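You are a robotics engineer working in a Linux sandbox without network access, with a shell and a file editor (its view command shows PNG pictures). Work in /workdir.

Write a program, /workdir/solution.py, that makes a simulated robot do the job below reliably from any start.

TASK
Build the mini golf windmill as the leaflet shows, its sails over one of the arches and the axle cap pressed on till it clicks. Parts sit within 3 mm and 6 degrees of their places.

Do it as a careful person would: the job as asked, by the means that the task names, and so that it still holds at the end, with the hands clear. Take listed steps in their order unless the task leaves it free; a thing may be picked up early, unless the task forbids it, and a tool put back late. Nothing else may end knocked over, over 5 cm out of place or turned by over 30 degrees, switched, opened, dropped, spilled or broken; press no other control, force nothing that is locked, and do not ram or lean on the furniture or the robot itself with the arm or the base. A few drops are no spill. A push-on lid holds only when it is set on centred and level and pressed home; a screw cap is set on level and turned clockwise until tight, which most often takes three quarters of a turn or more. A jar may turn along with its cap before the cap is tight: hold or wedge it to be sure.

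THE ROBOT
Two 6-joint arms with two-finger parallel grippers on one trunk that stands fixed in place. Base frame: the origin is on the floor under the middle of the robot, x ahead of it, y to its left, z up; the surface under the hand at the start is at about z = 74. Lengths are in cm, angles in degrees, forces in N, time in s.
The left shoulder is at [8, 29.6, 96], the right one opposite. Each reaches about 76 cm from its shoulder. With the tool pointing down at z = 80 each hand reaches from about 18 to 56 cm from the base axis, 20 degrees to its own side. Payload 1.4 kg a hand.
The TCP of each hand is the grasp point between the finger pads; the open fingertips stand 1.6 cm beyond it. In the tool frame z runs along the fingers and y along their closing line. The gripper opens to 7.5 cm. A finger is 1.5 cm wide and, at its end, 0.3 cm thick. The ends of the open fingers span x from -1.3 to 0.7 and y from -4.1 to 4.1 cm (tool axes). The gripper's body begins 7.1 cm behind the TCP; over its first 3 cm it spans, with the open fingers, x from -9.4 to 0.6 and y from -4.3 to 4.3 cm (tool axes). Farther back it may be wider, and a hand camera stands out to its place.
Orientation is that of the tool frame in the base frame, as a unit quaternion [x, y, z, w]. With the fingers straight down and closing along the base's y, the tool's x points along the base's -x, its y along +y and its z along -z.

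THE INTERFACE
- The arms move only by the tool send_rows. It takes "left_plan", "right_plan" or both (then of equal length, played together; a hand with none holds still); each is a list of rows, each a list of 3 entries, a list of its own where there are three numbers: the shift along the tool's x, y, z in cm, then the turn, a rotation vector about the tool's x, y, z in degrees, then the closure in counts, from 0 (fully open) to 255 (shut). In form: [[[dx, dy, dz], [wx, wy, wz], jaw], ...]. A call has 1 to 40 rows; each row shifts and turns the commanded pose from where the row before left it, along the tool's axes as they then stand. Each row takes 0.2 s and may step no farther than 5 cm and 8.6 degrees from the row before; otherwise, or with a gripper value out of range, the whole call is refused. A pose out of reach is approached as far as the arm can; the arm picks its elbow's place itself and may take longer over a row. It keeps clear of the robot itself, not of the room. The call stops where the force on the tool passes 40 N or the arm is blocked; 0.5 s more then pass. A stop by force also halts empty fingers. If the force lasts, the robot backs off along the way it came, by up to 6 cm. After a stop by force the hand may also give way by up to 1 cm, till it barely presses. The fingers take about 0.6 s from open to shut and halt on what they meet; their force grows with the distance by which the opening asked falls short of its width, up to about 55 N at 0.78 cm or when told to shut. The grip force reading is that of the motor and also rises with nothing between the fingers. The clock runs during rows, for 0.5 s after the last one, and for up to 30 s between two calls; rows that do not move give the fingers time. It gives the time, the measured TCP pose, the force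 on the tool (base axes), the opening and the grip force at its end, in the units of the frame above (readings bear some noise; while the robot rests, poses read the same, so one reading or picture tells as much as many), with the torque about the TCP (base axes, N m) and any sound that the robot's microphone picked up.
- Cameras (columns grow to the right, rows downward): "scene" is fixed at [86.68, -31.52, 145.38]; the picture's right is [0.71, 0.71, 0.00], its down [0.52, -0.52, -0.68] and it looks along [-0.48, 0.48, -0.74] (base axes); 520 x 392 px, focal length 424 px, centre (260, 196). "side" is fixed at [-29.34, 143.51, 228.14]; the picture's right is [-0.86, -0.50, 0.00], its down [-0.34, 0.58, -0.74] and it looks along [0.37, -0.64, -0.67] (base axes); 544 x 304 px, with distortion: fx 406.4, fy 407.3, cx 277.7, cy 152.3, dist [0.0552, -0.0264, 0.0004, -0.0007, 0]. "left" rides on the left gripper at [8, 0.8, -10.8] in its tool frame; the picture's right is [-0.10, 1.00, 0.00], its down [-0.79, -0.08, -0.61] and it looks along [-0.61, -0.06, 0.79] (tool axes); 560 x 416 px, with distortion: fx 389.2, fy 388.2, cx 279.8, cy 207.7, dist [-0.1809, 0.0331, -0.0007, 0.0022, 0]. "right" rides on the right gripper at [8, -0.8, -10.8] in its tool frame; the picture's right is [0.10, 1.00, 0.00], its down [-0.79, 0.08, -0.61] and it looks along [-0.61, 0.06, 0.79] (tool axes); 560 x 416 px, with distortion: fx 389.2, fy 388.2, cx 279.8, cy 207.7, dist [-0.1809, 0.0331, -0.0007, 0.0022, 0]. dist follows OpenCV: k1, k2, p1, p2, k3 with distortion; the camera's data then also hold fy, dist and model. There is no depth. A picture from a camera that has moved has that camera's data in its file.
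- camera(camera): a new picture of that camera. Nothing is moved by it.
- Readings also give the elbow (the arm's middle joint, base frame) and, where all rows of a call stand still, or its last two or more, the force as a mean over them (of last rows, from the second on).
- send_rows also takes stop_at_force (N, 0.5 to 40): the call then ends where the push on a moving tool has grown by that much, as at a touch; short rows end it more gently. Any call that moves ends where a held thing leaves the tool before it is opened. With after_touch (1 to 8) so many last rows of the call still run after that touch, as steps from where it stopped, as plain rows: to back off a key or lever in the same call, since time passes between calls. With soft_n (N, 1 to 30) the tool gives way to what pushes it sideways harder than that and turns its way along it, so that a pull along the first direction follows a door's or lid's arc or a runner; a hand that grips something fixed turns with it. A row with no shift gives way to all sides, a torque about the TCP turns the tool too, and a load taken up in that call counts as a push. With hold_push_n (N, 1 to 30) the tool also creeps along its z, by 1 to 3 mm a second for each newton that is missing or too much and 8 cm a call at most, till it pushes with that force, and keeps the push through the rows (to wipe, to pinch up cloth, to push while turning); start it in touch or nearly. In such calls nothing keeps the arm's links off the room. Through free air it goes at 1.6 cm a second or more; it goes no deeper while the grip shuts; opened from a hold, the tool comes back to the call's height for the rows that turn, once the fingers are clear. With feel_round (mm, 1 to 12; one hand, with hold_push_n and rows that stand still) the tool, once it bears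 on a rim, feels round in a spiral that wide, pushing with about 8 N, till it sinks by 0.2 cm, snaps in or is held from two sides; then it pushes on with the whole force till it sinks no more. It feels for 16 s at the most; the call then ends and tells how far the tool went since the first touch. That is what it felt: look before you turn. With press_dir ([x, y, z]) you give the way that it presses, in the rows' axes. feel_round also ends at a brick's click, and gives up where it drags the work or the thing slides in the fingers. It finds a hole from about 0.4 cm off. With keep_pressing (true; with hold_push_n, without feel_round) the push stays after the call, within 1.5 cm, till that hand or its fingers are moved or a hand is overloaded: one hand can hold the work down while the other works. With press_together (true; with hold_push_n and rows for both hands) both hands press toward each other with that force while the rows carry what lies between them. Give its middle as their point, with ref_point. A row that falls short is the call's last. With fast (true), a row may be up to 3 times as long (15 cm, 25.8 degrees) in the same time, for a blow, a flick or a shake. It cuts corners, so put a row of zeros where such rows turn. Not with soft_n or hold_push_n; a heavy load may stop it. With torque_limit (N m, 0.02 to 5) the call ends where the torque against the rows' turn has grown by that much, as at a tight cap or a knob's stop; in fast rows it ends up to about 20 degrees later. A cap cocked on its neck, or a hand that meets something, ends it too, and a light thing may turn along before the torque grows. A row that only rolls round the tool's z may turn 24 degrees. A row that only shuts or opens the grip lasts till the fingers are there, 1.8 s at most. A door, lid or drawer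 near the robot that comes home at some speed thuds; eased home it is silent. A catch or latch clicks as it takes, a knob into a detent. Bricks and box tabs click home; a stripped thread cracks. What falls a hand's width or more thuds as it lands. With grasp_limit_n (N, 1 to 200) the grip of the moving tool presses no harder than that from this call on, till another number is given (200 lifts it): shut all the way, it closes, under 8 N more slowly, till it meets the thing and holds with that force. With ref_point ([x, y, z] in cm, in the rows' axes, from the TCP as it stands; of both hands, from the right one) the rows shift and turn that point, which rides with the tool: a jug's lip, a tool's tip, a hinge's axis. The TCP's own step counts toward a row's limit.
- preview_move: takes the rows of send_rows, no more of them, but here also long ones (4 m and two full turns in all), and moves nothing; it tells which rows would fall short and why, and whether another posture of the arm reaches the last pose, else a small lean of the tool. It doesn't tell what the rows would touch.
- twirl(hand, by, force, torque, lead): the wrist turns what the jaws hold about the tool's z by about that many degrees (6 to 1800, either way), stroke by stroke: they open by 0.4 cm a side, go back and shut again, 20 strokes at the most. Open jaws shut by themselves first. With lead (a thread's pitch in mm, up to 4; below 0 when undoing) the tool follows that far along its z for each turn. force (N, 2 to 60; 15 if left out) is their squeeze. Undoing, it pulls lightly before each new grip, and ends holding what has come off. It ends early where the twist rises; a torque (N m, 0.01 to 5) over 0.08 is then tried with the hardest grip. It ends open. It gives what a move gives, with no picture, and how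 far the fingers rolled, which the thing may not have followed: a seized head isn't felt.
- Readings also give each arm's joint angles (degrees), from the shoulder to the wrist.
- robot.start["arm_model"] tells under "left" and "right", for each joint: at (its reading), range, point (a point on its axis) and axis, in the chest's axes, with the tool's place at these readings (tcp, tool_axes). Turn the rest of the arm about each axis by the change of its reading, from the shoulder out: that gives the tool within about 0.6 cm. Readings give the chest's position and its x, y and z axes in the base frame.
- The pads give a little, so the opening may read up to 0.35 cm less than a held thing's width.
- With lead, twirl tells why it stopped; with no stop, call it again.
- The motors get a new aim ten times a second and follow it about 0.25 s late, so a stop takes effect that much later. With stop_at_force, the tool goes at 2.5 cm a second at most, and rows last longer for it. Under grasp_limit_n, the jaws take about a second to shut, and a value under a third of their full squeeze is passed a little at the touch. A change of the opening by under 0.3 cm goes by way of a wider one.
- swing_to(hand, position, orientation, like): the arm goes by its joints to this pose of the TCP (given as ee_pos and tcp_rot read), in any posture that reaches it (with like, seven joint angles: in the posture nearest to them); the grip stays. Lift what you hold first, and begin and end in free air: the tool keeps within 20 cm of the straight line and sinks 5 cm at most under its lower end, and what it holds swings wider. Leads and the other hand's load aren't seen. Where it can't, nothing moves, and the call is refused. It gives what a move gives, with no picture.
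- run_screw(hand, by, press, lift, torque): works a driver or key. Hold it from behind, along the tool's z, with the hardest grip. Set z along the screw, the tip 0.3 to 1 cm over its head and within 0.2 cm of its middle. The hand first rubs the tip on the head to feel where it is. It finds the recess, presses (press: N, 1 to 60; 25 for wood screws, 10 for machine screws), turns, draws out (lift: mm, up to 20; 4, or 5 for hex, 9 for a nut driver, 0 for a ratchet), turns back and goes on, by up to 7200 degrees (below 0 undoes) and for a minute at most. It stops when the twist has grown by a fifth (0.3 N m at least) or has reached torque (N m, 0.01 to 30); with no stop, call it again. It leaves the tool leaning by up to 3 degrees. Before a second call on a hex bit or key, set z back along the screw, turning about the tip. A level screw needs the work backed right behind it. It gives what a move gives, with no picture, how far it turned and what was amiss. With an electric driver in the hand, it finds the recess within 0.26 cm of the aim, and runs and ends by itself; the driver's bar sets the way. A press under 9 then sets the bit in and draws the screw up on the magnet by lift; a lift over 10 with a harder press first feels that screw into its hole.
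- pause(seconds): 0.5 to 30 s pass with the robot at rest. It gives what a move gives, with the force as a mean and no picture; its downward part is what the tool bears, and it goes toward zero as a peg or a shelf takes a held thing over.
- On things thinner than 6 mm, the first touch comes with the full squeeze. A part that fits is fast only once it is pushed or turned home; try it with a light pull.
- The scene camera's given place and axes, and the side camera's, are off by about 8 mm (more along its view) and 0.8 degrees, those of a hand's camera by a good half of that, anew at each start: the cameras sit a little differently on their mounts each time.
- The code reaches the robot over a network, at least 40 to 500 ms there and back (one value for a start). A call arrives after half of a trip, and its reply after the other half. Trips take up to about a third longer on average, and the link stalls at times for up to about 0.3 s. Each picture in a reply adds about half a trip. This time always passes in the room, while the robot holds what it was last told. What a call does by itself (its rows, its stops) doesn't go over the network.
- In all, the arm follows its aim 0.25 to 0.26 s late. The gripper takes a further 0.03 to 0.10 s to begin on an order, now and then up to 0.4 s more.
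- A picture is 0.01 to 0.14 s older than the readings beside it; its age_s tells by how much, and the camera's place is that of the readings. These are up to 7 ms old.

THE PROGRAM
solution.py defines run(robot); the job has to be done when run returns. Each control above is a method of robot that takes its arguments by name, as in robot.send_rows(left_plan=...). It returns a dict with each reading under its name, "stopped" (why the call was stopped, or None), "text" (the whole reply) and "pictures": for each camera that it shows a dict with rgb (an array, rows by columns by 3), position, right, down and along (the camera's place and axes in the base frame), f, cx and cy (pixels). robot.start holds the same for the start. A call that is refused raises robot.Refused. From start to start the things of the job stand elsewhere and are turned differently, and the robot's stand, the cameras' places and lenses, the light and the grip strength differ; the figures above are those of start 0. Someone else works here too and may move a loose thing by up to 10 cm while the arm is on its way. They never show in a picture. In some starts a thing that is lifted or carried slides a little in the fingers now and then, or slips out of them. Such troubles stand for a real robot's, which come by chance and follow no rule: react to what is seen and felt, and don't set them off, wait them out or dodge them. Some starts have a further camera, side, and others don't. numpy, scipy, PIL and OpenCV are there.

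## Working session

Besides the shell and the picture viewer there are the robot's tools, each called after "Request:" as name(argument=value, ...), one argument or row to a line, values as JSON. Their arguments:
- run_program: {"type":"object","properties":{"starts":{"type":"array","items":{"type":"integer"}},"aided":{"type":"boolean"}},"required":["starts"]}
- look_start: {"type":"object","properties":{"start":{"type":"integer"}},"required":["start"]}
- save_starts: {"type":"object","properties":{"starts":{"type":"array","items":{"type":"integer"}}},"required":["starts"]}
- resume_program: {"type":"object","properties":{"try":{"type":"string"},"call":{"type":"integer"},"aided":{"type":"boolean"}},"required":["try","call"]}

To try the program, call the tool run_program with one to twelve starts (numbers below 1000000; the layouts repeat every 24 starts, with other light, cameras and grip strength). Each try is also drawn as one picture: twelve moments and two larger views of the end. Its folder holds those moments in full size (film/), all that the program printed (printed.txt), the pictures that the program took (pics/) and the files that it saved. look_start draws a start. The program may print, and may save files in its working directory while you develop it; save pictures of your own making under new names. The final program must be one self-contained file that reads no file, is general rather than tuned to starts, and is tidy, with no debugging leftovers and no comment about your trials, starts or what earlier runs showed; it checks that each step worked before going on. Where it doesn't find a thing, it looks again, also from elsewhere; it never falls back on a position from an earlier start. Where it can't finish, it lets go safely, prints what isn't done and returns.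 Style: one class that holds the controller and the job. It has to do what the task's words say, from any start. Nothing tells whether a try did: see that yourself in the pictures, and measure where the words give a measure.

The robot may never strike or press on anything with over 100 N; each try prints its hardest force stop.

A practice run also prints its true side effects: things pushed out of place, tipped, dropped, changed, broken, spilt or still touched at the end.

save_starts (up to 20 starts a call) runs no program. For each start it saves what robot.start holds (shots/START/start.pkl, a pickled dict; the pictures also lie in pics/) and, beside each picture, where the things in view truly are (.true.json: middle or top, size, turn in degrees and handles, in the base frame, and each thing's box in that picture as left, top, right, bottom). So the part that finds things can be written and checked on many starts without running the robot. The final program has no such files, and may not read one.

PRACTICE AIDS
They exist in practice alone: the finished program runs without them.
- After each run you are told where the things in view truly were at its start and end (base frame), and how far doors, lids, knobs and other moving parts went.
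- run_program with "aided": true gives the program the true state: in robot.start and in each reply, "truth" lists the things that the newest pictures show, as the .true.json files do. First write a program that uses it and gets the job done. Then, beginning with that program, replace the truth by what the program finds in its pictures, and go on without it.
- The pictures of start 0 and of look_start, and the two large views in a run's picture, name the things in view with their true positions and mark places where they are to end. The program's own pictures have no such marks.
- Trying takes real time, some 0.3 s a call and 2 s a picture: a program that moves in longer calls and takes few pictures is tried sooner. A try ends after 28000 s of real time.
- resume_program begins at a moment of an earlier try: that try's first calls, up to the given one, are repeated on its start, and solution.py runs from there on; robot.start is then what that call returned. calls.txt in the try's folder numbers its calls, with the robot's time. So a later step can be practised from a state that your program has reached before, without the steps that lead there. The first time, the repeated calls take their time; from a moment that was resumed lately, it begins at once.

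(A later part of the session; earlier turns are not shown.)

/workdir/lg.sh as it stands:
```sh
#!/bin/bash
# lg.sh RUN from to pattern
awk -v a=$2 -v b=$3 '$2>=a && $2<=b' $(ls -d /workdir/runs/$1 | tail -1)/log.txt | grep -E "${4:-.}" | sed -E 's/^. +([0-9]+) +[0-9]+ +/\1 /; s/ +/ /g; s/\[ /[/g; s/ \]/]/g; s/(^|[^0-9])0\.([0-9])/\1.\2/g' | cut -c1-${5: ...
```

```bash
cd /workdir && cat src/i_job.py
```

```text
    def look_around(self, spot):
        """Views of a spot from three sides, taken by the nearest empty hand."""
        arm = min(self.arms.values(),
                  key=lambda arm: (bool(arm.held), norm(apply(arm.base, arm.links[0]) - spot)))
        if not self.other(arm).held:
            self.withdraw(self.other(arm))
        views = []
        for direction in self.rng.normal([[-0.3, -0.7, 1], [-1, 0, 1], [-0.3, 0.7, 1]], 0.12):
            with contextlib.suppress(Trouble):
                views += self.look_at(arm, spot, direction)
        return views or self.look(*self.fixed)

    def search(self, part):
        """Looks for a part: where it was, below that place and on its way to its seat first, then
        round about, also as it would lean on something, and then everywhere."""
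        last, part.lost = part.T, True
        hints = [] if last is None else list(shifted(last, np.outer(np.arange(0, max(last[2, 3], 1), 1.2), -Z)))
        if part.origin is not None:
            seats, way = self.seats(part)
            for seat in seats[:max(1, len(seats) // len(part.twins))]:
                hints += list(shifted(seat, np.outer(np.arange(0, part.gates[0] + 0.5), -way)))
            hints.append(part.origin)
        if last is not None:
            views = self.look_around(last[:3, 3] * [1, 1, 0.6])
            self.detect(part, views, hints, last[:2, 3], (16, 16))
            if part.lost:
                turns = turn(Z, self.rng.uniform(0, 360, 600)) @ np.resize(part.rests, (600, 3, 3))
                turns = rot(self.rng.normal(0, [0.35, 0.35, 0], (600, 3))) @ turns
                self.sweep(part, views, turns, last[:2, 3], (10, 10), 0.6, 12)
        if part.lost:
            self.detect(part, views := self.scan(lean=0.3), hints)
        if part.lost:
            raise Trouble(f"the {part.name} can't be found")
        part.steady = last is not None and norm(gap(part.T, last)[:3]) < 0.5
        self.tell_ends(part, views)
        self.log("FOUND", part.name, part.T[:3, 3], part.T[2, :3], part.steady, self.tru(part)[:34], lvl=0)  #dbg

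    def tell_ends(self, part, views):
        """Turns the cap's pose over if its cork-lined open end is seen where its top should be."""
        if part.kind == "cap" and part.origin is not None and not self.is_engaged(part):
            vote, others = 0, [body for body in self.known() if body is not part]
            for view, (side, T) in itertools.product(views, [(1, part.T), (-1, part.T @ CAP_OVER)]):
                points = apply(T, np.c_[circle(0, 0, 0.8, 12), np.full(12, CAP_HEIGHT)])
                tones = sample(view.tones, project(view, points))[sees(view, points, others)]
                facing = T[:3, 2] @ unit(view.T[:3, 3] - points[0])
                vote += side * max(facing - 0.25, 0) * np.tanh((tones[:, 1] + 0.42) / 0.15).sum()
            self.log("ends", vote)  #dbg
            if vote > 0.5:
                part.T = part.T @ CAP_OVER

    def inspect(self):
        """Checks that all that has been built is still in its place, and looks for what isn't."""
        built = [body for body in self.bodies.values() if body.done]
        middle = np.mean([body.T[:3, 3] for body in built], 0)
        views = self.look_around(middle)
        if not any(view.name in self.arms for view in views):  # too much has changed for them to fit
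            for part in built[1:]:
                part.lost = part.share < 0.5
            if not (views := self.look_around(middle)):
                raise Trouble("the pictures don't show the mill")
        for body in built:
            before, trial = body.T, self.try_pose(body, views, body.T, spread(0.3, 2))
            self.log("inspect", body.name, body.lost, "%.2f/%d" % (trial.share, trial.expected), dg(gap(trial.T, before)))  #dbg
            if trial.expected > 60 or body.lost:
                if trial.share > 0.7:
                    body.T, body.lost = trial.T, False
                else:
                    with contextlib.suppress(Trouble):
                        self.search(body)
                body.done = body is self.base or (not body.lost and self.is_in_place(body))
            body.share = 1.0
            for rider in self.riders(body) if body.done else []:
                rider.T = body.T @ inv(before) @ rider.T
        self.bodies["cap"].done &= self.is_finished(self.bodies["cap"])
        self.log("SKEW %.1f" % (self.skew() / DEGREE), self.clicked and self.off_plumb(self.bodies["cap"])[:2], lvl=0)  #dbg

    # ------------------------------------------------------------ picking up

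    def reach_costs(self, arm, tools, widths, hulls, back):
        """The cost of standing at each of the tool poses, and of coming there from `back`."""
        q, before = joints_for(arm, tools), joints_for(arm, shifted(tools, back))
        cost = strain(arm, q) + 0.5 * strain(arm, before)
        for width in np.unique(widths):
            some = np.isfinite(cost) & (widths == width)
            if some.any():
                room, bulk = np.minimum(clearance(arm, q[some], width, hulls),
                                        clearance(arm, before[some], width, hulls))
                heap = clearance(arm, q[some], width, self.clutter())[1]
                tightness = np.exp(-bulk.clip(0) / 0.6) + 0.5 * np.exp(-room.clip(0) / 0.15)
                cost[some] += np.where(room < 0, np.inf, tightness + 0.3 * (1 - heap).clip(0))
        return cost

    def seat_of(self, part):
        """Where the part is to end. What goes onto the plain walls follows their top edges."""
        seat = self.bodies[part.on].T @ part.seat
        if part.kind in ("arched wall", "deck"):
            base, first, second = (apply(body.T, WALL_HEIGHT * Z) for body in [self.base] + self.parts[:2])
            return shifted(seat, (first + second) / 2 - base)
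        return seat

    def seats(self, part):
        """The equal poses that the part may make for, and the way in which it goes there."""
        seat = self.seat_of(part)
        offset = shifted(part.slant, -part.detour * X) if self.holder(part) else pose()
        return seat @ offset @ part.ends, -seat[:3, 2]

    def seat_costs(self, arm, part, grasps, widths, credit=0.2):
        """The cost of fitting the part: by the way it is let go, by end pose and by grasp. `credit`
        is the share of the detour that counts toward the arm's reach."""
        seat, hulls, costs = self.seat_of(part), self.obstacles(part), []
        for short, slant, detour, cost in part.releases:
            tools = (seat @ pose(short * Z) @ slant @ part.ends)[:, None] @ grasps
            back = seat[:3, :3] @ [-credit * detour, 0, part.gates[0] + 2 - short]
            costs.append(cost + self.reach_costs(arm, tools, widths + 1.2, hulls, back))
        return np.array(costs)

    def onward_costs(self, part):
        """For each arm, the cost of fitting the part once it is held in each grasp of each twin:
        by that arm itself, by handing it over, or by taking it anew."""
        direct = {name: self.seat_costs(arm, part, part.grasps, part.widths).min((0, 1)) + part.costs
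                  for name, arm in self.arms.items()}
        costs, grasps = {}, part.twins[:, None] @ part.grasps
        for name, arm in self.arms.items():
            costs[name] = np.tile(np.minimum(direct[name], NEW_GRASP + part.costs), (len(grasps), 1))
            taker = direct[self.other(arm).name]
            good = np.argsort(taker)[:max(1, (taker < taker.min() + 1.5).sum())]
            for i in good[::len(good) // 8 + 1]:
                room = hands_apart(grasps, part.widths, part.grasps[i], part.widths[i])
                costs[name] = np.minimum(costs[name], HAND_OVER + taker[i] + part.costs + crowding(room))
        return costs

    def way_up(self, part):
        """The way out of the part's place: straight up, unless its seat or the robot's stand is near."""
        if self.is_engaged(part):
            return -self.seats(part)[1]
        room = distance(part.T[:3, 3] * [1, 1, 0] + 7 * Z, hulls_of(self.stand))
        return unit(Z + X * np.clip(1 - room / 4.5, 0, 0.8))

    def plan_grasp(self, part):
        """The arm and the grasp that suit both the part's place and its seat best. With each setback,
        chance has more of a say."""
        options, grasps, onward = [], part.twins[:, None] @ part.grasps, self.onward_costs(part)
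        for arm in self.arms.values():
            pick = self.reach_costs(arm, shifted(part.T, 0.15 * Z) @ grasps, part.widths + 2,
                                    self.obstacles(part), 4.5 * self.way_up(part))
            eyes = apply(part.T @ grasps, [arm.mount[:3, 3]]).reshape(-1, 3)
            blind = screened(eyes, part.T[:3, 3], hulls_of(self.stand)).reshape(pick.shape)
            cost = pick + onward[arm.name] + 0.4 * blind + 0.25 * self.setbacks * self.rng.random(pick.shape)
            twin, i = np.unravel_index(cost.argmin(), cost.shape)
            options.append((cost.min(), arm, grasps[twin, i], part.widths[i]))
            self.log("plan", part.name, arm.name, "%.2f = %.2f + %.2f" % (cost.min(), pick[twin, i], onward[arm.name][twin, i]), "best %.2f %.2f" % (pick.min(), onward[arm.name].min()), apply(part.grasps[i], PAD), part.grasps[i][:3, 2])  #dbg
        cost, *choice = min(options, key=lambda option: option[0])
        if not np.isfinite(cost):
            raise Trouble(f"no hand can take the {part.name} to its place")
        return choice

    def confirm(self, arm, part, may_be_hidden):
        """Measures anew the part that the hand is about to take."""
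        for cameras in ([arm.name], [*self.arms, *self.fixed]):
            part.cov = part.cov + spread([0.2, 0.2, 0.05], [0.5, 0.5, 2])
            self.look(*cameras, seek=[part])
            self.log("confirm", part.name, "%.2f/%d" % (part.share, part.expected), part.T[:3, 3], self.tru(part))  #dbg
            if part.steady or (part.share > 0.65 if part.expected > 12 else may_be_hidden):
                return
        raise Trouble(f"the {part.name} isn't seen where it was")

    def close_on(self, arm, part, grasp, width):
        """Shuts the fingers on the part, so lightly that it can't jam in its rack. Gives its pose in
        the tool's frame."""
        for _ in range(2):
            grip = inv(arm.tool) @ part.T
            self.grip(arm, 0, grasp_limit_n=LIGHT_SQUEEZE)
            self.log("gripped", arm.width, self.reply[arm.name + "_finger_force"], dg(gap(grip, inv(grasp))))  #dbg
            if max(0.3, width - 0.45) < arm.width < width + 0.3:
                return nudge(inv(grasp), gap(grip, inv(grasp)) * [1, 0, 1, 0, 1, 0])
            self.grip(arm, width + 2)
            self.glide(arm, shifted(arm.tool, 0.2 * arm.way_out))  # a fingertip may be stuck on the ground
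        raise Trouble(f"the fingers missed the {part.name}")

    def pick_up(self, part):
        """Takes hold of the part, and lifts it unless it is already on its way into its seat."""
        arm, grasp, width = self.plan_grasp(part)
        tool, lift = part.T @ grasp, self.way_up(part)
        up = unit(across(lift, tool[:3, 1]))
        above = 1.5 + (apply(part.T, part.shape.points) @ up).max() - (apply(tool, FINGER_TIP) @ up).min()
        self.withdraw(self.other(arm))
        self.open(arm, width + 2)
        self.travel(arm, joints_for(arm, shifted(tool, above * up)))
        for height, step in ((0.7, 0.5), (0, 0.25)):
            self.confirm(arm, part, may_be_hidden=height == 0)
            if not self.creep(arm, shifted(part.T @ grasp, height * up), PAD, -up, step):
                self.relax(arm)
                if norm(gap(part.T @ grasp, arm.tool)[:3]) > 0.5:
                    raise Trouble(f"the fingers met something on their way to the {part.name}")
        if arm.force @ up > 6:
            self.relax(arm)
        arm.grip = self.close_on(arm, part, grasp, width)
        arm.held, arm.way_out, part.steady, part.detour = part, lift, False, 0
        if not self.is_engaged(part):
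            part.origin = part.T if part.origin is None else part.origin
            self.glide(arm, shifted(arm.tool, 4.5 * lift), speed=2.5)
        return arm

    def plan_meeting(self, giver, part):
        """A posture in which to offer the held part, and the grasp with which the other hand takes it.
        None if there are none."""
        taker, grasps = self.other(giver), (part.twins[:, None] @ part.grasps).reshape(-1, 4, 4)
        widths = np.tile(part.widths, len(part.twins))
        cost = self.onward_costs(part)[taker.name].ravel()
        cost += crowding(hands_apart(grasps, widths, inv(giver.grip), giver.width))
        some = np.argsort(cost + self.rng.random(len(cost)))[:150]
        turns = Rotation.random(3000, random_state=self.rng).as_matrix()
        offers = solve(giver, pose(self.rng.normal([38, 0, 2], [4, 7, 4], (3000, 3)), turns))
        offers = offers[strain(giver, offers) < 0.4]
        offers = offers[clearance(giver, offers, OPENING, self.obstacles(), self.load(giver))[0] > 3]
        tools = (tool_at(giver, offers) @ giver.grip)[:, None] @ grasps[some]
        q = joints_for(taker, np.array([tools, tools @ pose(-5 * Z)]))
        total = cost[some] + strain(taker, q).sum(0) + strain(giver, offers)[:, None]
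        for i, k in zip(*np.unravel_index(np.argsort(total, axis=None)[:300], total.shape)):
            hulls = self.obstacles() + arm_hulls(giver, offers[i], giver.width)
            grasp, width = grasps[some[k]], widths[some[k]]
            if total[i, k] < NEW_GRASP and clearance(taker, q[:, i, k], width + 2, hulls)[1].min() > 1:
                self.log("MEET", part.name, total[i, k], offers[i] / DEGREE, q[0, i, k] / DEGREE, apply(grasps[some[k]], PAD), lvl=0)  #dbg
                return offers[i], grasp, width
        return None

    def examine(self, arm, part):
        """Has the other hand look from the side at how the part lies in the fingers."""
        other = self.other(arm)
        self.open(other)
        self.travel(other, self.viewpoint(other, apply(part.T, part.shape.middle),
                                          lambda back: -2 * abs(back @ arm.tool[:3, 1]) - back[:, 2]))
        self.tell_ends(part, self.measure(arm, part, with_seat=False))
        arm.grip = inv(arm.tool) @ part.T

    def hand_over(self, giver, part, offer, grasp, width):
        """Passes the part to the other hand."""
        taker = self.other(giver)
        self.withdraw(taker)
        self.travel(giver, offer)
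        self.examine(giver, part)
        self.open(taker, width + 2)
        self.travel(taker, joints_for(taker, part.T @ grasp @ pose(-5 * Z)))
        for short, step in ((2.8, 0.5), (0.7, 0.4), (0, 0.25)):
            part.cov = spread([0.08, 0.2, 0.08], 0.5, giver.tool)
            self.look(*self.arms, seek=[part])
            self.log("meeting", part.name, "%.2f/%d" % (part.share, part.expected), self.tru(part))  #dbg
            tool = part.T @ grasp @ pose(-short * Z)
< truncated lines 249-409 >
...self, part):
        """The shift that would bring the part plumb over its place on the base."""
        return across(gap(self.base.T @ part.seat, part.T)[:3], Z)

    def centre(self, arm, part):
        """Sets the held, seated part plumb, lest the joints' play add up."""
        out, offset = -self.seats(part)[1], self.off_plumb(part)
        self.creep(arm, shifted(arm.tool, offset), PAD, out, within=0.06)
        arm.way_out = out
        self.log("centre", part.name, offset, gap(self.base.T @ part.seat, part.T)[:2])  #dbg

    def relax(self, arm, motors=None):
        """Lets the command fall back to where the arm is, or to these angles, so that it no longer presses."""
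        self.send(arm, np.linspace(arm.command, arm.motors if motors is None else motors, 4)[1:])

    @staticmethod
    def push(arm, force):
        """By how much each command has to lead so that the fingertips press with this force."""
        return jacobian(arm, PAD)[:3].T @ force / 100 / STIFFNESS

    def press(self, arm, way):
        """Presses for a moment."""
        self.send(arm, arm.command + np.outer([0.5, 1, 1, 1, 0.5, 0], self.push(arm, way * SEATING_FORCE)))

    def touch(self, arms, tools, width, way, body):
        """Brings one of the hands, along the way, to the best of these tool poses on the body."""
        options = []
        for arm in arms:
            other = self.other(arm)
            hulls = self.obstacles(body) + (arm_hulls(other, other.q, other.width) if other.held else [])
            cost = self.reach_costs(arm, body.T @ np.array([t[0] for t in tools]), width, hulls, -2 * way)
            cost += [t[2] for t in tools]
            options.append((cost.min(), arm, tools[cost.argmin()][0]))
        cost, arm, tool = min(options, key=lambda option: option[0])
        self.log("touch", body.name, arm.name, cost, tool[:3, 2])  #dbg
        if not np.isfinite(cost):
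            raise Trouble(f"no hand can bear on the {body.name}")
        if not self.other(arm).held:
            self.withdraw(self.other(arm))
        self.open(arm, width)
        self.travel(arm, joints_for(arm, shifted(body.T @ tool, -2 * way)))
        self.look(*self.arms)
        self.creep(arm, body.T @ tool, PAD, way, step=0.25)
        return arm

    def squeeze(self, arm, helper, way):
        """Presses both hands toward each other, ever harder till a sound is heard, and eases off."""
        start, end = apply(arm.tool, PAD), apply(helper.tool, PAD)

        def harder(hand, line):
            aside = across(start - apply(hand.tool, PAD), line)
            steering = np.linalg.solve(jacobian(hand, PAD), np.r_[limited(0.5 * aside, 0.1), 0, 0, 0])
            return hand.command + np.outer([0.5, 1], self.push(hand, 3 * line) + steering)

        for force in range(3, 61, 3):
            self.send(arm, harder(arm, unit(end - start)), helper, harder(helper, unit(start - end)))
            self.log("squeeze", force, arm.force, helper.force, arm.tool[:3, 3], helper.tool[:3, 3])  #dbg
            if self.clicked or -arm.force @ way > 28 or norm(apply(arm.tool, PAD) - start) > 0.6 + 0.02 * force:
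                break
        for _ in range(2):
            self.send(arm, np.linspace(arm.command, arm.motors, 4)[1:],
                      helper, np.linspace(helper.command, helper.motors, 4)[1:])
            self.log("squeeze", 0, arm.force, helper.force, arm.tool[:3, 3], helper.tool[:3, 3])  #dbg

    def click_on(self, arm, cap):
        """Presses the cap home while the other hand's shut fingers back the head. Then it draws the
        mill, which the pushes have left leaning, upright again and lets go."""
        head, helper = self.bodies[cap.on], self.other(arm)
        if not self.clicked:
            self.straighten(arm, cap)
            way = self.seats(cap)[1]
            self.touch([helper], backstops(helper.side), 0, -way, head)
            self.creep(arm, shifted(self.goal_of(cap)[0], -0.2 * way) @ inv(arm.grip), PAD, way, steer=0.3)
            self.squeeze(arm, helper, way)
            self.back_off(helper)
            if not self.clicked:
                raise Trouble("the cap didn't click")
            self.watch(arm, cap, stray=False)
        self.straighten(arm, cap)
        for _ in range(2):
            self.centre(arm, cap)
            self.measure(arm, cap)
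        self.leeway += 0.04
        self.let_go(arm)

    def let_go(self, arm):
        arm.held = None
        self.grip(arm, arm.width + 1.2)
        self.back_off(arm)

    def back_off(self, arm):
        """Draws the hand back the way it came, until it has room."""
        if not arm.in_step:
            self.get_in_step(arm)
        way, arm.way_out = arm.way_out, None
        if way is not None:
            tools = shifted(arm.tool, np.outer(np.arange(12), way))
            q = joints_for(arm, tools)
            count = 1 + np.isfinite(strain(arm, q[1:])).cumprod().sum()
            if count > 1:
                room = self.room(arm, q[:count], arm.width)
                if room[0] < 1.5:
                    self.glide(arm, tools[room.clip(None, 1.5).argmax()])

    def sits_well(self, part, doubt):
        """Measures a part that was let go, from other sides too if it doesn't seem to be in its place."""
        part.cov, seek = spread([0.1, 0.1, doubt], [1, 1, 2], part.T), [part]
        if part.on == "head":
            part.cov, self.bodies["head"].cov = spread(0.3, 2), spread([0.2, 0.2, 0.1], [0.5, 0.8, 2.5])
            seek.append(self.bodies["head"])
        self.look(*self.arms, seek=seek)
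        self.log("sits", part.name, "%.2f/%d" % (part.share, part.expected), self.misfit(part), "skew %.1f" % (self.skew() / DEGREE), self.tru(part))  #dbg
        if part.share < 0.6 or not self.is_seated(part):
            self.search(part)
        return self.is_seated(part)

    def push_home(self, arm, part):
        """Lowers the threaded part into its seat, presses it down and lets it go."""
        self.advance(arm, part, part.short, steer=0.3)
        if self.misfit(part)[0] > part.gates[-1] - 0.3:
            raise Trouble(f"the {part.name} hasn't gone in")
        goal, way = self.goal_of(part)
        if not part.short:
            self.press(arm, way)
        if part.kind in ("deck", "tube", "head"):
            self.centre(arm, part)
        self.let_go(arm)
        if part.short:
            part.T = shifted(goal, -way * part.short / 2)

    def slide_on(self, arm, part):
        """Hangs the threaded part on the axle and pushes it along loose, so that it can't jam."""
        depth = part.gates[0] - 1.2
        if self.misfit(part)[0] > depth:
            self.advance(arm, part, depth, 0.05 * Z, steer=0.3)
        if self.misfit(part)[0] > depth + 0.3:
            raise Trouble(f"the {part.name} hasn't gone onto the axle")
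        self.straighten(arm, part)
        (goal, way), tips = self.goal_of(part), apply(arm.tool, FINGER_TIP * (X + Z))
        back = goal[:3, 3] - way * part.shape.points[:, 2].max()
        tool = shifted(arm.tool, back - tips[(tips @ way).argmax()])
        arm.held, width, before = None, arm.width, shifted(tool, -way * (self.misfit(part)[0] + 0.7))
        self.grip(arm, width + 1.2)
        self.creep(arm, before, PAD, -way, within=0.1)
        self.grip(arm, 1.5)
        self.creep(arm, shifted(before, 0.4 * way), PAD, way, within=0.1)
        self.creep(arm, shifted(tool, 0.1 * way), PAD, way, steer=0.4)
        self.relax(arm)
        self.glide(arm, shifted(arm.tool, -1.4 * way))
        self.grip(arm, width + 2)  # fingers that rub on the axle would drag the mill along
        part.T = goal
        self.back_off(arm)

    def insert(self, arm, part):
        """Fits the held part and lets it go. True if it then sits in its place."""
        arm = self.carry(arm, part)
        self.watch(arm, part, stray=self.setbacks > 0)
        misfit = self.misfit(part)
        for gate in part.gates:
            if (misfit > [gate - 0.3, 0.3, 3]).any() and not self.clicked:
                self.thread(arm, part, gate)
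            if part.detour:
                self.advance(arm, part, part.gates[-1] + 1.2)
                part.detour = 0
        finish = self.click_on if part.kind == "cap" else self.slide_on if part.on == "head" else self.push_home
        finish(arm, part)
        return self.sits_well(part, 0.2 + part.short / 2)

    def is_finished(self, part):
        if part.kind == "cap":
            return self.clicked and norm(self.off_plumb(part)) < self.leeway and abs(self.skew()) < 3.5 * DEGREE
        return self.is_seated(part) or (part.on == "head" and self.clicked)

    def install(self, part):
        """One step of the leaflet, from whatever state an earlier attempt has left."""
        for arm in self.arms.values():
            if arm.held and (arm.held is not part or self.setbacks == 4):
                self.put_down(arm)
        if self.holder(part) and not self.is_engaged(part):
            self.examine(self.holder(part), part)
        if not self.holder(part) and (part.lost or self.setbacks):
            self.search(part)
        if self.holder(part) or not self.is_finished(part):
            if not self.insert(self.holder(part) or self.pick_up(part), part) and part.kind == "arched wall":
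                self.tamp(part)
            if not self.is_finished(part):
                raise Trouble(f"the {part.name} doesn't sit as it should")
        if part.on != "head":  # of its equal poses, the one from which the next part's seat is counted
            part.T = part.T @ inv(self.goal_of(part)[0]) @ self.seats(part)[0][0]
        part.done = True
        self.log("RESULT", part.name, self.misfit(part), self.tru(part))  #dbg
        self.save(part.name + " done")  #dbg

    def next_part(self):
        """The first part that is missing, unless later ones are in its way."""
        missing = next((part for part in self.parts if not part.done), None)
        later = self.parts[self.parts.index(missing):] if missing else []
        return None if any(part.done and part.kind != missing.kind for part in later) else missing

    def proceed(self):
        """Takes stock of the hands, the board and, in doubt, the mill, and fits the next part."""
        self.read(self.robot.pause(seconds=1.5))
        for arm in self.arms.values():
            if not arm.in_step:
                self.get_in_step(arm)
            if arm.held and arm.width < 0.25:
                arm.held.lost, arm.held = True, None
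        self.follow_board()
        if self.setbacks in (2, 5) or any(body.done and body.share < 0.6 and body.expected > 40
                                          for body in self.bodies.values()):
            self.inspect()
        if self.next_part():
            self.install(self.next_part())
        if not self.next_part():
            self.inspect()

    def tamp(self, part):
        """Pushes an arched wall home with the fingertips, if it has got stuck in its slots."""
        if (self.misfit(part) > [part.gates[-1], 0.8, 10]).any():
            return
        goal, way = self.goal_of(part)
        tools = pinches(WALL_HEIGHT * Z, Y, 4, np.arange(0, 41, 10), floor=WALL_HEIGHT)
        arm = self.touch(self.arms.values(), tools, 4, way, part)
        self.log("TAMP", self.misfit(part), lvl=0)  #dbg
        self.creep(arm, goal @ inv(part.T) @ arm.tool, PAD, way, step=0.3, steer=0.3)
        self.press(arm, way)
        part.T = goal
        self.back_off(arm)
        self.sits_well(part, 0.5)

    def free_place(self, arm, part, count=30000):
        """The tool's pose that sets the held part down: where it came from, or else on the board.
        The squat spacer and cap may be let go leaning, since they then fall upright."""
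        headings, spin = turn(Z, self.rng.uniform(0, 360, (2, count)))
        leans = self.rng.uniform(0, 42, count) * (part.kind in ("spacer", "cap"))
        rests = self.rng.integers(len(part.rests), size=count)
        turns = headings @ turn(X, leans) @ spin @ np.array(part.rests)[rests]
        places = pose(np.c_[self.rng.uniform(-1, 1, (count, 2)) * (BOARD_HALF - 3),
                            BOARD_TOP - (turns[:, 2] @ part.shape.points.T).min(1)], turns)
        places = np.concatenate([[part.origin], places @ self.rng.choice(part.twins, count)])
        tools, cost = places @ inv(arm.grip), np.r_[0, 1 + leans / 40 + 3 * (rests > 0)]
        some = np.isfinite(strain(arm, joints_for(arm, tools))) & (tools[:, 2, 2] < 0.2)
        places, tools, cost = places[some], tools[some], cost[some]
        things = [h for body in self.known() if body not in (part, self.board) for h in hulls_of(body)]
        room = distance(apply(places, part.shape.points[::7]), things + list(hulls_of(self.board)[1:])).min(1)
        cost += np.where(cost > 0, np.where(room > 1, 0.5 * (4 - room).clip(0), np.inf), 0)
        cost += self.reach_costs(arm, shifted(tools, 0.3 * Z), arm.width + 1.2, self.obstacles(), 4.5 * Z)
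        self.log("place", cost.min(), np.isfinite(cost).sum())  #dbg
        if not np.isfinite(cost).any():
            raise Trouble(f"there is no place for the {part.name}")
        return tools[(cost + 0.3 * self.setbacks * self.rng.random(len(cost))).argmin()]

    def put_down(self, arm):
        """Leaves the held part where it is if its seat bears it, and else at a free place."""
        part = arm.held
        if self.misfit(part)[0] > part.gates[0] - 0.5 or not self.is_engaged(part):
            tool = self.free_place(arm, part)
            self.withdraw(self.other(arm))
            self.travel(arm, joints_for(arm, shifted(tool, 4.5 * Z)))
            self.look(arm.name)
            self.creep(arm, tool, PAD, -Z)
        self.relax(arm)
        self.let_go(arm)

    def persist(self, attempts, step, *arguments):
        """Carries out a step, and again if something goes wrong. False if it never worked."""
        for self.setbacks in range(attempts):
            try:
                step(*arguments)
                return True
            except (Trouble, ValueError, self.robot.Refused) as trouble:
                print(f"Setback: {trouble}")
                self.log("TROUBLE", trouble)  #dbg
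                self.save("trouble %d" % _L.n)  #dbg
        return False

    def build(self):
        """Goes through the leaflet as far as it can, and leaves the hands empty and clear."""
        if self.persist(3, self.survey):
            for _ in range(2 * len(self.parts)):
                if not (self.next_part() and self.persist(8, self.proceed)):
                    break
        for arm in self.arms.values():
            if arm.held:
                self.persist(3, self.put_down, arm)
        for arm in self.arms.values():
            self.persist(3, self.withdraw, arm)
        missing = [part.name for part in self.parts if not part.done]
        print(f"Not done: {', '.join(missing)}." if missing else "The windmill is built.")


def run(robot):
    WindmillBuilder(robot).build()
```

```bash
cd /workdir && sed -n 248,412p src/i_job.py
```

```text
            tool = part.T @ grasp @ pose(-short * Z)
            if not self.creep(taker, tool, PAD, tool[:3, 2], step):
                raise Trouble(f"the fingers met something on their way to the {part.name}")
        taker.grip = self.close_on(taker, part, grasp, width)
        giver.held, giver.way_out, taker.held = None, -giver.tool[:3, 2], part
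        self.let_go(giver)
        return taker

    # ------------------------------------------------------------ fitting

    def goal_of(self, part):
        """Of the equal poses in which the part may end, the nearest to its present one."""
        seats, way = self.seats(part)
        goal = seats[norm(gap(seats, part.T)[:, 3:], axis=1).argmin()]
        return goal @ pose(R=rot(Z * part.round * rotvec(inv(goal) @ part.T))), way

    def misfit(self, part, aside=0.0):
        """How far the part's leading end is before its seat and beside its way, and its tilt."""
        goal, way = self.goal_of(part)
        d = gap(part.T @ pose(part.tip), shifted(goal, aside) @ pose(part.tip))
        return np.array([-d[:3] @ way, norm(across(d[:3], way)), norm(d[3:]) / DEGREE])

    def is_engaged(self, part):
        return (self.misfit(part) < [part.gates[0] + 0.3, 1, 20]).all()

    def is_in_place(self, part):
        """Whether a fitted part hasn't come loose again. The head may turn on the tower, and those
        on the axle may slide along it. They can't leave it once the cap has clicked."""
        if part.on == "head":
            return self.clicked or (self.misfit(part) < [1.5, 1, 12]).all()
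        return (self.misfit(part) < [0.5, 0.5, 25 if part.kind == "head" else 7]).all()

    def is_seated(self, part):
        return (self.misfit(part) < [0.25, 0.3, 5]).all()

    def carry(self, arm, part):
        """Grips the held part firmly, settles how it will be let go, and brings it before its seat.
        Gives the arm that then holds it."""
        for hand_overs in range(4):
            self.grip(arm, 0, grasp_limit_n=SQUEEZE[part.kind])
            engaged = self.is_engaged(part)
            cost = self.seat_costs(arm, part, inv(arm.grip)[None], arm.width, 0.7)
            release, end, _ = np.unravel_index(cost.argmin(), cost.shape)
            part.short, part.slant, detour, _ = part.releases[release]
            self.log("end", part.name, cost.min((1, 2)))  #dbg
            if engaged:
                return arm
            if cost.min() < HAND_OVER + 3 + hand_overs:
                part.detour = detour
                seats, way = self.seats(part)
                tool = shifted(seats[end] @ inv(arm.grip), -way * (part.gates[0] + 2))
                self.withdraw(self.other(arm))
                self.travel(arm, joints_for(arm, tool))
                return arm
            if not (meeting := self.plan_meeting(arm, part) or self.plan_meeting(arm, part)):
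                break
            arm = self.hand_over(arm, part, *meeting)
        self.put_down(arm)
        raise Trouble(f"the {part.name} lay badly in the fingers")

    def watch(self, arm, part, stray):
        """Sets the other hand's camera where it sees from the side how the part goes in, or from
        somewhat elsewhere if it is to `stray`."""
        (goal, way), other = self.goal_of(part), self.other(arm)
        tool = shifted(goal, -way * part.short) @ inv(arm.grip)
        target = apply(goal, part.tip) - way * min(part.gates[0] + 1, 6)
        side = unit(np.cross(way, apply(tool, arm.mount[:3, 3]) - target))
        side = unit(side + 0.6 * stray * unit(across(self.rng.normal(size=3), side)))
        posture = np.where(np.isfinite(joints_for(arm, tool)).all(), joints_for(arm, tool), arm.q)
        self.open(other)
        self.travel(other, self.viewpoint(other, target, lambda back: 3 * (1 - abs(back @ side)),
                                          avoid=arm_hulls(arm, posture, arm.width)))
        self.log("observer", other.name, unit((other.tool @ other.mount)[:3, 3] - target), "side", side)  #dbg
        self.save(part.name + " again" * bool(stray) + " clicked" * bool(self.clicked))  #dbg
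        self.measure(arm, part)

    def measure(self, arm, part, with_seat=True):
        """Measures the held part and its seat with both hands' cameras."""
        grip, support = arm.grip, self.bodies[part.on]
        for doubt in (1, 4):
            part.cov = doubt ** 2 * spread([0.35, 0.15 / doubt, 0.35], [1, 2, 1], arm.tool)
            yielding = with_seat and (support.kind == "head" or doubt > 1)
            sway = doubt * spread([0.3, 0.1, 0.1], [0.4, 0.8, 1]) if yielding else spread(0.06, 0.2)
            support.cov = support.cov + sway
            views = self.look(*self.arms, seek=[part] + [support] * yielding)
            self.log("measure", part.name, "%.2f/%d %.2f/%d" % (part.share, part.expected, support.share, support.expected), dg(gap(part.T @ pose(part.tip), self.goal_of(part)[0] @ pose(part.tip))), "slid", dg(gap(arm.grip, grip)), "on", support.T[:3, 3], self.tru(part))  #dbg
            if min(part.share, support.share if with_seat else 1) > (0.7 if doubt == 1 else 0.55):
                return views
            arm.grip = grip
        raise Trouble(f"the {part.name} or its seat isn't seen where it should be")

    def advance(self, arm, part, depth, aside=0.0, **pace):
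        """Brings the held part to this distance from its seat, and measures it there. False if its
        way was barred; the arm then stops pressing and lets the part come straight again."""
        goal, way = self.goal_of(part)
        tool, tip, free = shifted(goal, aside) @ inv(arm.grip), apply(arm.grip, part.tip), True
        if self.misfit(part)[0] < depth - 0.3:
            self.creep(arm, shifted(tool, -way * depth), tip, -way)
            arm.way_out = -way
        elif not (free := self.creep(arm, shifted(tool, -way * depth), tip, way, **pace)):
            self.log("BARRED", part.name, self.misfit(part))  #dbg
            straight = joints_for(arm, shifted(tool, -way * self.misfit(part)[0]))
            self.relax(arm, motors_for(arm, straight)[0] if np.isfinite(strain(arm, straight)) else arm.motors)
        self.measure(arm, part)
        return free

    def line_up(self, arm, part, gate, aside):
        """Sets the held part straight and centred just before the opening. False if that fails."""
        if not self.advance(arm, part, gate + 0.7, aside):
            return False
        if self.misfit(part)[2] > 2:
            goal, way = self.goal_of(part)
            self.glide(arm, shifted(goal, -way * (gate + 0.9)) @ inv(arm.grip), speed=1)
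            self.measure(arm, part)
        for allowed in (0.08, 0.11, 0.2):
            if not self.advance(arm, part, gate + 0.25, aside, step=0.15, within=0.05):
                break
            if self.misfit(part, aside)[1] < allowed:
                return True
        return False

    def thread(self, arm, part, gate):
        """Leads the held part into the opening that lies this far from its seat. At the axle it aims
        a little high, since a mill that is pushed tips back and so lifts the axle into the hole."""
        for attempt in range(5):
            way = self.seats(part)[1]
            aside = np.clip(0.05 * (attempt - 1), 0, 0.12) * unit(across(self.rng.normal(size=3), way))
            aside += 0.13 * across(Z, way)
            lined_up = self.line_up(arm, part, gate, aside)
            start = shifted(arm.tool, -way * max(gate + 1.5 - self.misfit(part)[0], 0.8))
            if lined_up:
                self.advance(arm, part, gate - 0.6, aside, step=0.18)
                if self.misfit(part)[0] < gate - 0.3:
                    return
            self.log("RETRY", part.name, gate, self.misfit(part), lvl=0)  #dbg
            self.creep(arm, start, apply(arm.grip, part.tip), -way)
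            arm.way_out = -way
            if attempt % 2 == 0:
                self.watch(arm, part, stray=True)
            else:
                self.measure(arm, part)
        raise Trouble(f"the {part.name} doesn't find its way in")

    def skew(self):
        """The turn about the tower that would bring the axle straight over the arch."""
        return rotvec(inv(self.bodies["head"].T) @ self.base.T)[2]

    def straighten(self, arm, part):
        """Turns the head straight by the held part on its axle."""
        head = self.bodies[part.on]
        for allowed in (1.3, 1.8, 2.2):
            if abs(self.skew()) > allowed * DEGREE:
                self.log("STRAIGHTEN", part.name, self.skew() / DEGREE)  #dbg
                move = head.T @ pose(R=rot(Z * self.skew())) @ inv(head.T)
                for body in [head] + self.riders(head):
                    body.T = move @ body.T
                tool = move @ arm.tool
                self.glide(arm, tool, speed=0.6)
                self.creep(arm, tool, apply(arm.grip, part.tip), self.seats(part)[1], within=0.06)
                self.measure(arm, part)

    def off_plumb(self, part):
        """The shift that would bring the part plumb over its place on the base."""
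        return across(gap(self.base.T @ part.seat, part.T)[:3], Z)
```

```bash
cd /workdir && ls runs/056_start283; tail -30 runs/056_start283/printed.txt | cut -c1-200; ./lg.sh 056_start283 580 660 '.' 200 | grep -v inspect | head -70;  ./lg.sh 056_start267 0 9999 'sits head|RESULT|FOUND|TROUBLE' 220
```

```text
calls.txt
film
film.png
log.txt
pics
printed.txt
rec.pkl
solution.py
state_cap.pkl
state_cap_clicked.pkl
state_cap_done.pkl
state_deck.pkl
state_deck_done.pkl
state_first_arched_wall.pkl
state_first_arched_wall_done.pkl
state_first_plain_wall.pkl
state_first_plain_wall_done.pkl
state_head.pkl
state_head_done.pkl
state_sail_cross.pkl
state_sail_cross_done.pkl
state_second_arched_wall.pkl
state_second_arched_wall_done.pkl
state_second_plain_wall.pkl
state_second_plain_wall_done.pkl
state_spacer_again.pkl
state_spacer_done.pkl
state_trouble_619.pkl
state_trouble_673.pkl
state_tube.pkl
state_tube_done.pkl
FOUND head [ 6.47  0.03 19.53] [ 0.   -0.01  1.  ] True 
Setback: the head doesn't sit as it should
SKEW 0.4 False
FOUND head [ 6.48  0.01 19.54] [ 0. -0.  1.] True 
SKEW 0.4 False
Setback: the spacer isn't seen where it was
FOUND spacer [-4.72 28.96  0.8 ] [0.01 0.   1.  ] True 
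SOUND heard: snap
SKEW 0.7 [-0.18  0.05]
Not done: head.
t 1166.8 cpu 94
582 look left .96 of 332 [-.01 .01 .01 -.02 0. -.06] #581
582 look right .93 of 219 [-.02 .01 -.03 0. .08 .08] #582
582 boboar 1.00/34 dedeck .94/47 tutube .95/121 hehead .92/210 sasail .97/119 cacap 1.00/18
582 measure head .92/210 .95/121 [-.03 .07 1.25 .01 -.16 .08] slid [-.03 .01 .02 .13 -.42 -.04] on [6.37 -.03 15.02] 
582 creep [.03 -.07 -1.25 -.01 .16 -.08] lag [.37 .08 .37 .49 -.7 -.17] [3.5 2.9 .3]
583 send right 1 lag [-.11 -.09 -.26 -.48 .03 .02] F [2.5 1.9 1.3] w 4.99 None
583 creep [-.01 -.03 -.98 -.05 .16 .03] lag [.34 .1 .33 .46 -.71 -.13] [2.5 1.9 1.3]
584 send right 1 lag [-.04 -.06 -.4 -.52 -.01 -.04] F [2.5 3.3 .8] w 4.99 None
584 creep [.02 .09 -.62 .02 .06 .17] lag [.37 .21 .39 .53 -.81 0.] [2.5 3.3 .8]
585 send right 1 lag [-.03 .07 -.5 -.28 -.03 0.] F [3. 2.5 .7] w 4.99 None
585 creep [-.05 .04 -.42 -.09 .31 .14] lag [.31 .19 .3 .41 -.58 -.01] [3. 2.5 .7]
586 send right 1 lag [-0. -.01 -.35 -.52 -.06 -.01] F [2.8 3.3 .1] w 4.99 None
586 creep [-.02 .08 -.1 .02 .17 .17] lag [.33 .24 .32 .52 -.71 .05] [2.8 3.3 .1]
587 send right 1 lag [-.01 .08 -.42 -.37 -.04 -.02] F [2.6 2.1 1.] w 4.99 None
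587 creep [-.04 .02 -.06 -.09 .31 .14] lag [.3 .21 .26 .41 -.58 .04] [2.6 2.1 1.]
590 look left .96 of 321 [-.01 .01 0. -.02 .06 -.06] #589
590 look right .91 of 211 [-.02 -.01 .03 -.08 .01 .16] #590
590 boboar 1.00/40 dedeck .95/51 tutube .90/96 hehead .92/206 sasail .97/119 cacap 1.00/18
590 measure head .92/206 .90/96 [.06 -.02 .28 -.05 .17 -.08] slid [-.03 -0. .01 .04 .15 -.13] on [6.36 -.02 14.84] 
591 send right 6 lag [-.05 .2 -.81 .05 .02 .06] F [2.8 2.4 2.6] w 4.99 None
591 creep [.17 .01 0. 0. 0. 0.] lag [.29 .13 .33 .34 -.47 -.11] [2.8 2.4 2.6]
592 send right 1 lag [-.07 .27 -.87 -.02 .01 -.01] F [-2.9 -2.1 -1.4] w 4.99 None
592 creep [.12 .02 -.01 -.04 0. .11] lag [.34 .15 .32 .33 -.52 -.06] [-2.9 -2.1 -1.4]
593 send right 1 lag [-.13 .19 -.48 -.01 -.1 -.07] F [-4.7 -3.2 -1.9] w 4.99 None
593 creep [-.08 -.1 -.19 -.2 .36 .18] lag [.21 .03 .13 .19 -.2 -.02] [-4.7 -3.2 -1.9]
594 send right 1 lag [-.14 .15 -.28 -.12 -.09 -.05] F [.9 .6 0.] w 4.99 None
594 creep [-.06 -.07 -.16 -.2 .36 .18] lag [.18 0. .07 .17 -.17 -.04] [.9 .6 0.]
595 send right 1 lag [-.14 .07 -.12 -.43 -.04 .03] F [2.3 1.4 1.6] w 4.99 None
595 creep [.03 -.01 -.03 -.04 .11 .11] lag [.23 .03 .1 .31 -.39 -.13] [2.3 1.4 1.6]
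595 centre head [.17 .01 0.] [.02 -.01]
596 send right 2 lag [-.03 .09 -.16 -.35 .09 -.01] F [-1.3 -.4 -1.] w 6.17 None
597 send right 7 lag [-.04 .15 -.15 .99 -.01 -.02] F [-3.6 -2.6 -2.] w 6.17 None
600 look left .96 of 349 [-.01 0. .03 -.01 .03 -.09] #599
600 look right .93 of 123 [-.02 -.03 .06 .1 -.09 -.04] #600
600 boboar 1.00/35 dedeck .93/23 tutube .89/54 hehead .96/221 sasail .96/119 cacap 1.00/18
600 sits head .96/221 [.32 .06 .63] skew .2 
601 travel left 1.8 1 18 [10. -5. 100. 62. 0. 0.] [-8.48 41.24 28.35]
602 send left 18 lag [0. -.04 -.11 .65 -.51 -.79] F [2.2 .2 2.] w 7.47 None
603 send right 2 lag [-.18 .08 .04 .47 .04 0.] F [-1.3 -.7 -1.] w 7.47 None
604 travel right 1.8 2 23 [30.58 -1.64 107.55 42.1 8.51 -83.55] [-1.61 -10.27 27.83]
605 send right 23 lag [.12 -.51 .46 -.79 -.46 -.79] F [1.9 1.7 1.] w 7.47 None
607 look right .90 of 605 [.04 .12 .03 -.1 .18 .17] #607
607 boboar .94/174 babase .99/100 fiplai .91/32 seplai .93/12 fiarch .96/15 search .89/13 dedeck .99/102 tutube .39/68 spspac 1.00/10 sasail 1.00/75
608 travel right 1.8 1 26 [36.4 -2.88 112.03 37.37 6.44 59.62] [-9.12 -.3 24.65]
609 send right 26 lag [.2 -.09 -.11 -.22 -.36 .89] F [2.6 .3 1.3] w 7.47 None
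611 look right .91 of 482 [.09 -.02 -.02 -.22 -.08 -.01] #611
611 boboar .98/72 babase .98/98 fiplai .95/22 seplai .92/22 search .94/52 dedeck 1.00/101 tutube .53/72 sasail 1.00/40
612 travel right 1.8 1 12 [24.14 16.71 82.65 56.85 -9.89 100.09] [-.17 .86 28.76]
613 send right 12 lag [-.24 .47 -.55 .88 -.83 .77] F [-4.6 -1.4 -2.2] w 7.47 None
615 look right .79 of 525 [-.04 .01 -.02 -.09 .01 .09] #615
615 boboar 1.00/93 babase .75/116 fiplai .93/21 seplai .91/13 search .91/4 dedeck .94/110 tutube .14/79 sasail .97/86
617 BOARD scene [-.02 -.02 .03] .87/635
617 BOARD side [.12 -.24 -.1] .86/206
619 look right .79 of 523 [-.05 .03 -.02 -.08 -.02 .09] #619
619 boboar 1.00/91 babase .74/116 fiplai .92/21 seplai .91/13 search .91/4 dedeck .94/109 tutube .13/78 sasail .96/86
619 hints head | [6.5 0. 19.5] .92/271 | [6.5 0. 19.5] .92/270 | [6.5 0. 19.5] .92/271 | [6.1 -.6 15.8] .18/281 | [6.7 -.3 15.6] .19/266 | [7.1 -.4 14.8] .20/232 | [6.2 -.7 11.6] .11/211 | [6. -.6 11.
619 FOUND head [6.47 .03 19.53] [0. -.01 1.] True 
619 TROUBLE the head doesn't sit as it should
619 STATE trouble 619 call 619 t 693.4
622 BOARD scene [.02 .01 -0.] .93/643
622 BOARD side [.06 -.16 -.01] .89/222
623 travel right 1.8 1 30 [28.64 15.68 93.7 52.03 4.12 -57.41] [-.86 -9.29 22.03]
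624 send right 30 lag [.02 .18 -.38 -.11 .51 -.83] F [.2 .1 -.9] w 7.47 None
626 look right .87 of 646 [.02 -.06 -.04 .02 .11 -.07] #626
626 boboar .93/170 babase .83/129 fiplai .93/35 seplai .60/25 fiarch .98/23 search .88/24 dedeck .91/121 tutube .71/33 hehead .86/71 spspac .89/10
627 travel right 1.8 1 16 [41.31 16.53 100.62 42.71 15.69 37.65] [-7.3 .36 17.82]
628 send right 16 lag [.05 .21 .15 -.63 .6 .95] F [.4 .4 2.] w 7.47 None
630 look right .96 of 697 [.06 -.04 -.01 .01 -.02 -.13] #630
630 boboar .99/191 babase .98/160 fiplai .95/28 seplai .92/44 search .96/61 dedeck 1.00/103 tutube .75/60 hehead 1.00/32 sasail 1.00/15
631 travel right 1.8 1 11 [36.37 18.43 87.98 54.03 4.85 82.79] [-4.99 3.97 23.]
114 RESULT first plain wall [.01 .04 .38] 
201 RESULT second plain wall [-.04 .02 .52] 
362 RESULT first arched wall [.02 .1 .47] 
491 RESULT second arched wall [.03 .01 .37] 
601 RESULT deck [.04 .04 .65] 
680 RESULT tube [-0. .02 .14] 
756 sits head .95/212 [.36 .13 .74] skew 2.0 
771 FOUND head [6.54 0. 19.55] [0. 0. 1.] True 
771 TROUBLE the head doesn't sit as it should
802 FOUND head [6.63 .04 19.44] [0. -0. 1.] True 
802 RESULT head [.18 .15 .6] 
917 RESULT spacer [.01 .06 .67] 
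1015 RESULT sail cross [.11 .08 .28] 
1120 RESULT cap [.03 .1 .86] 
```

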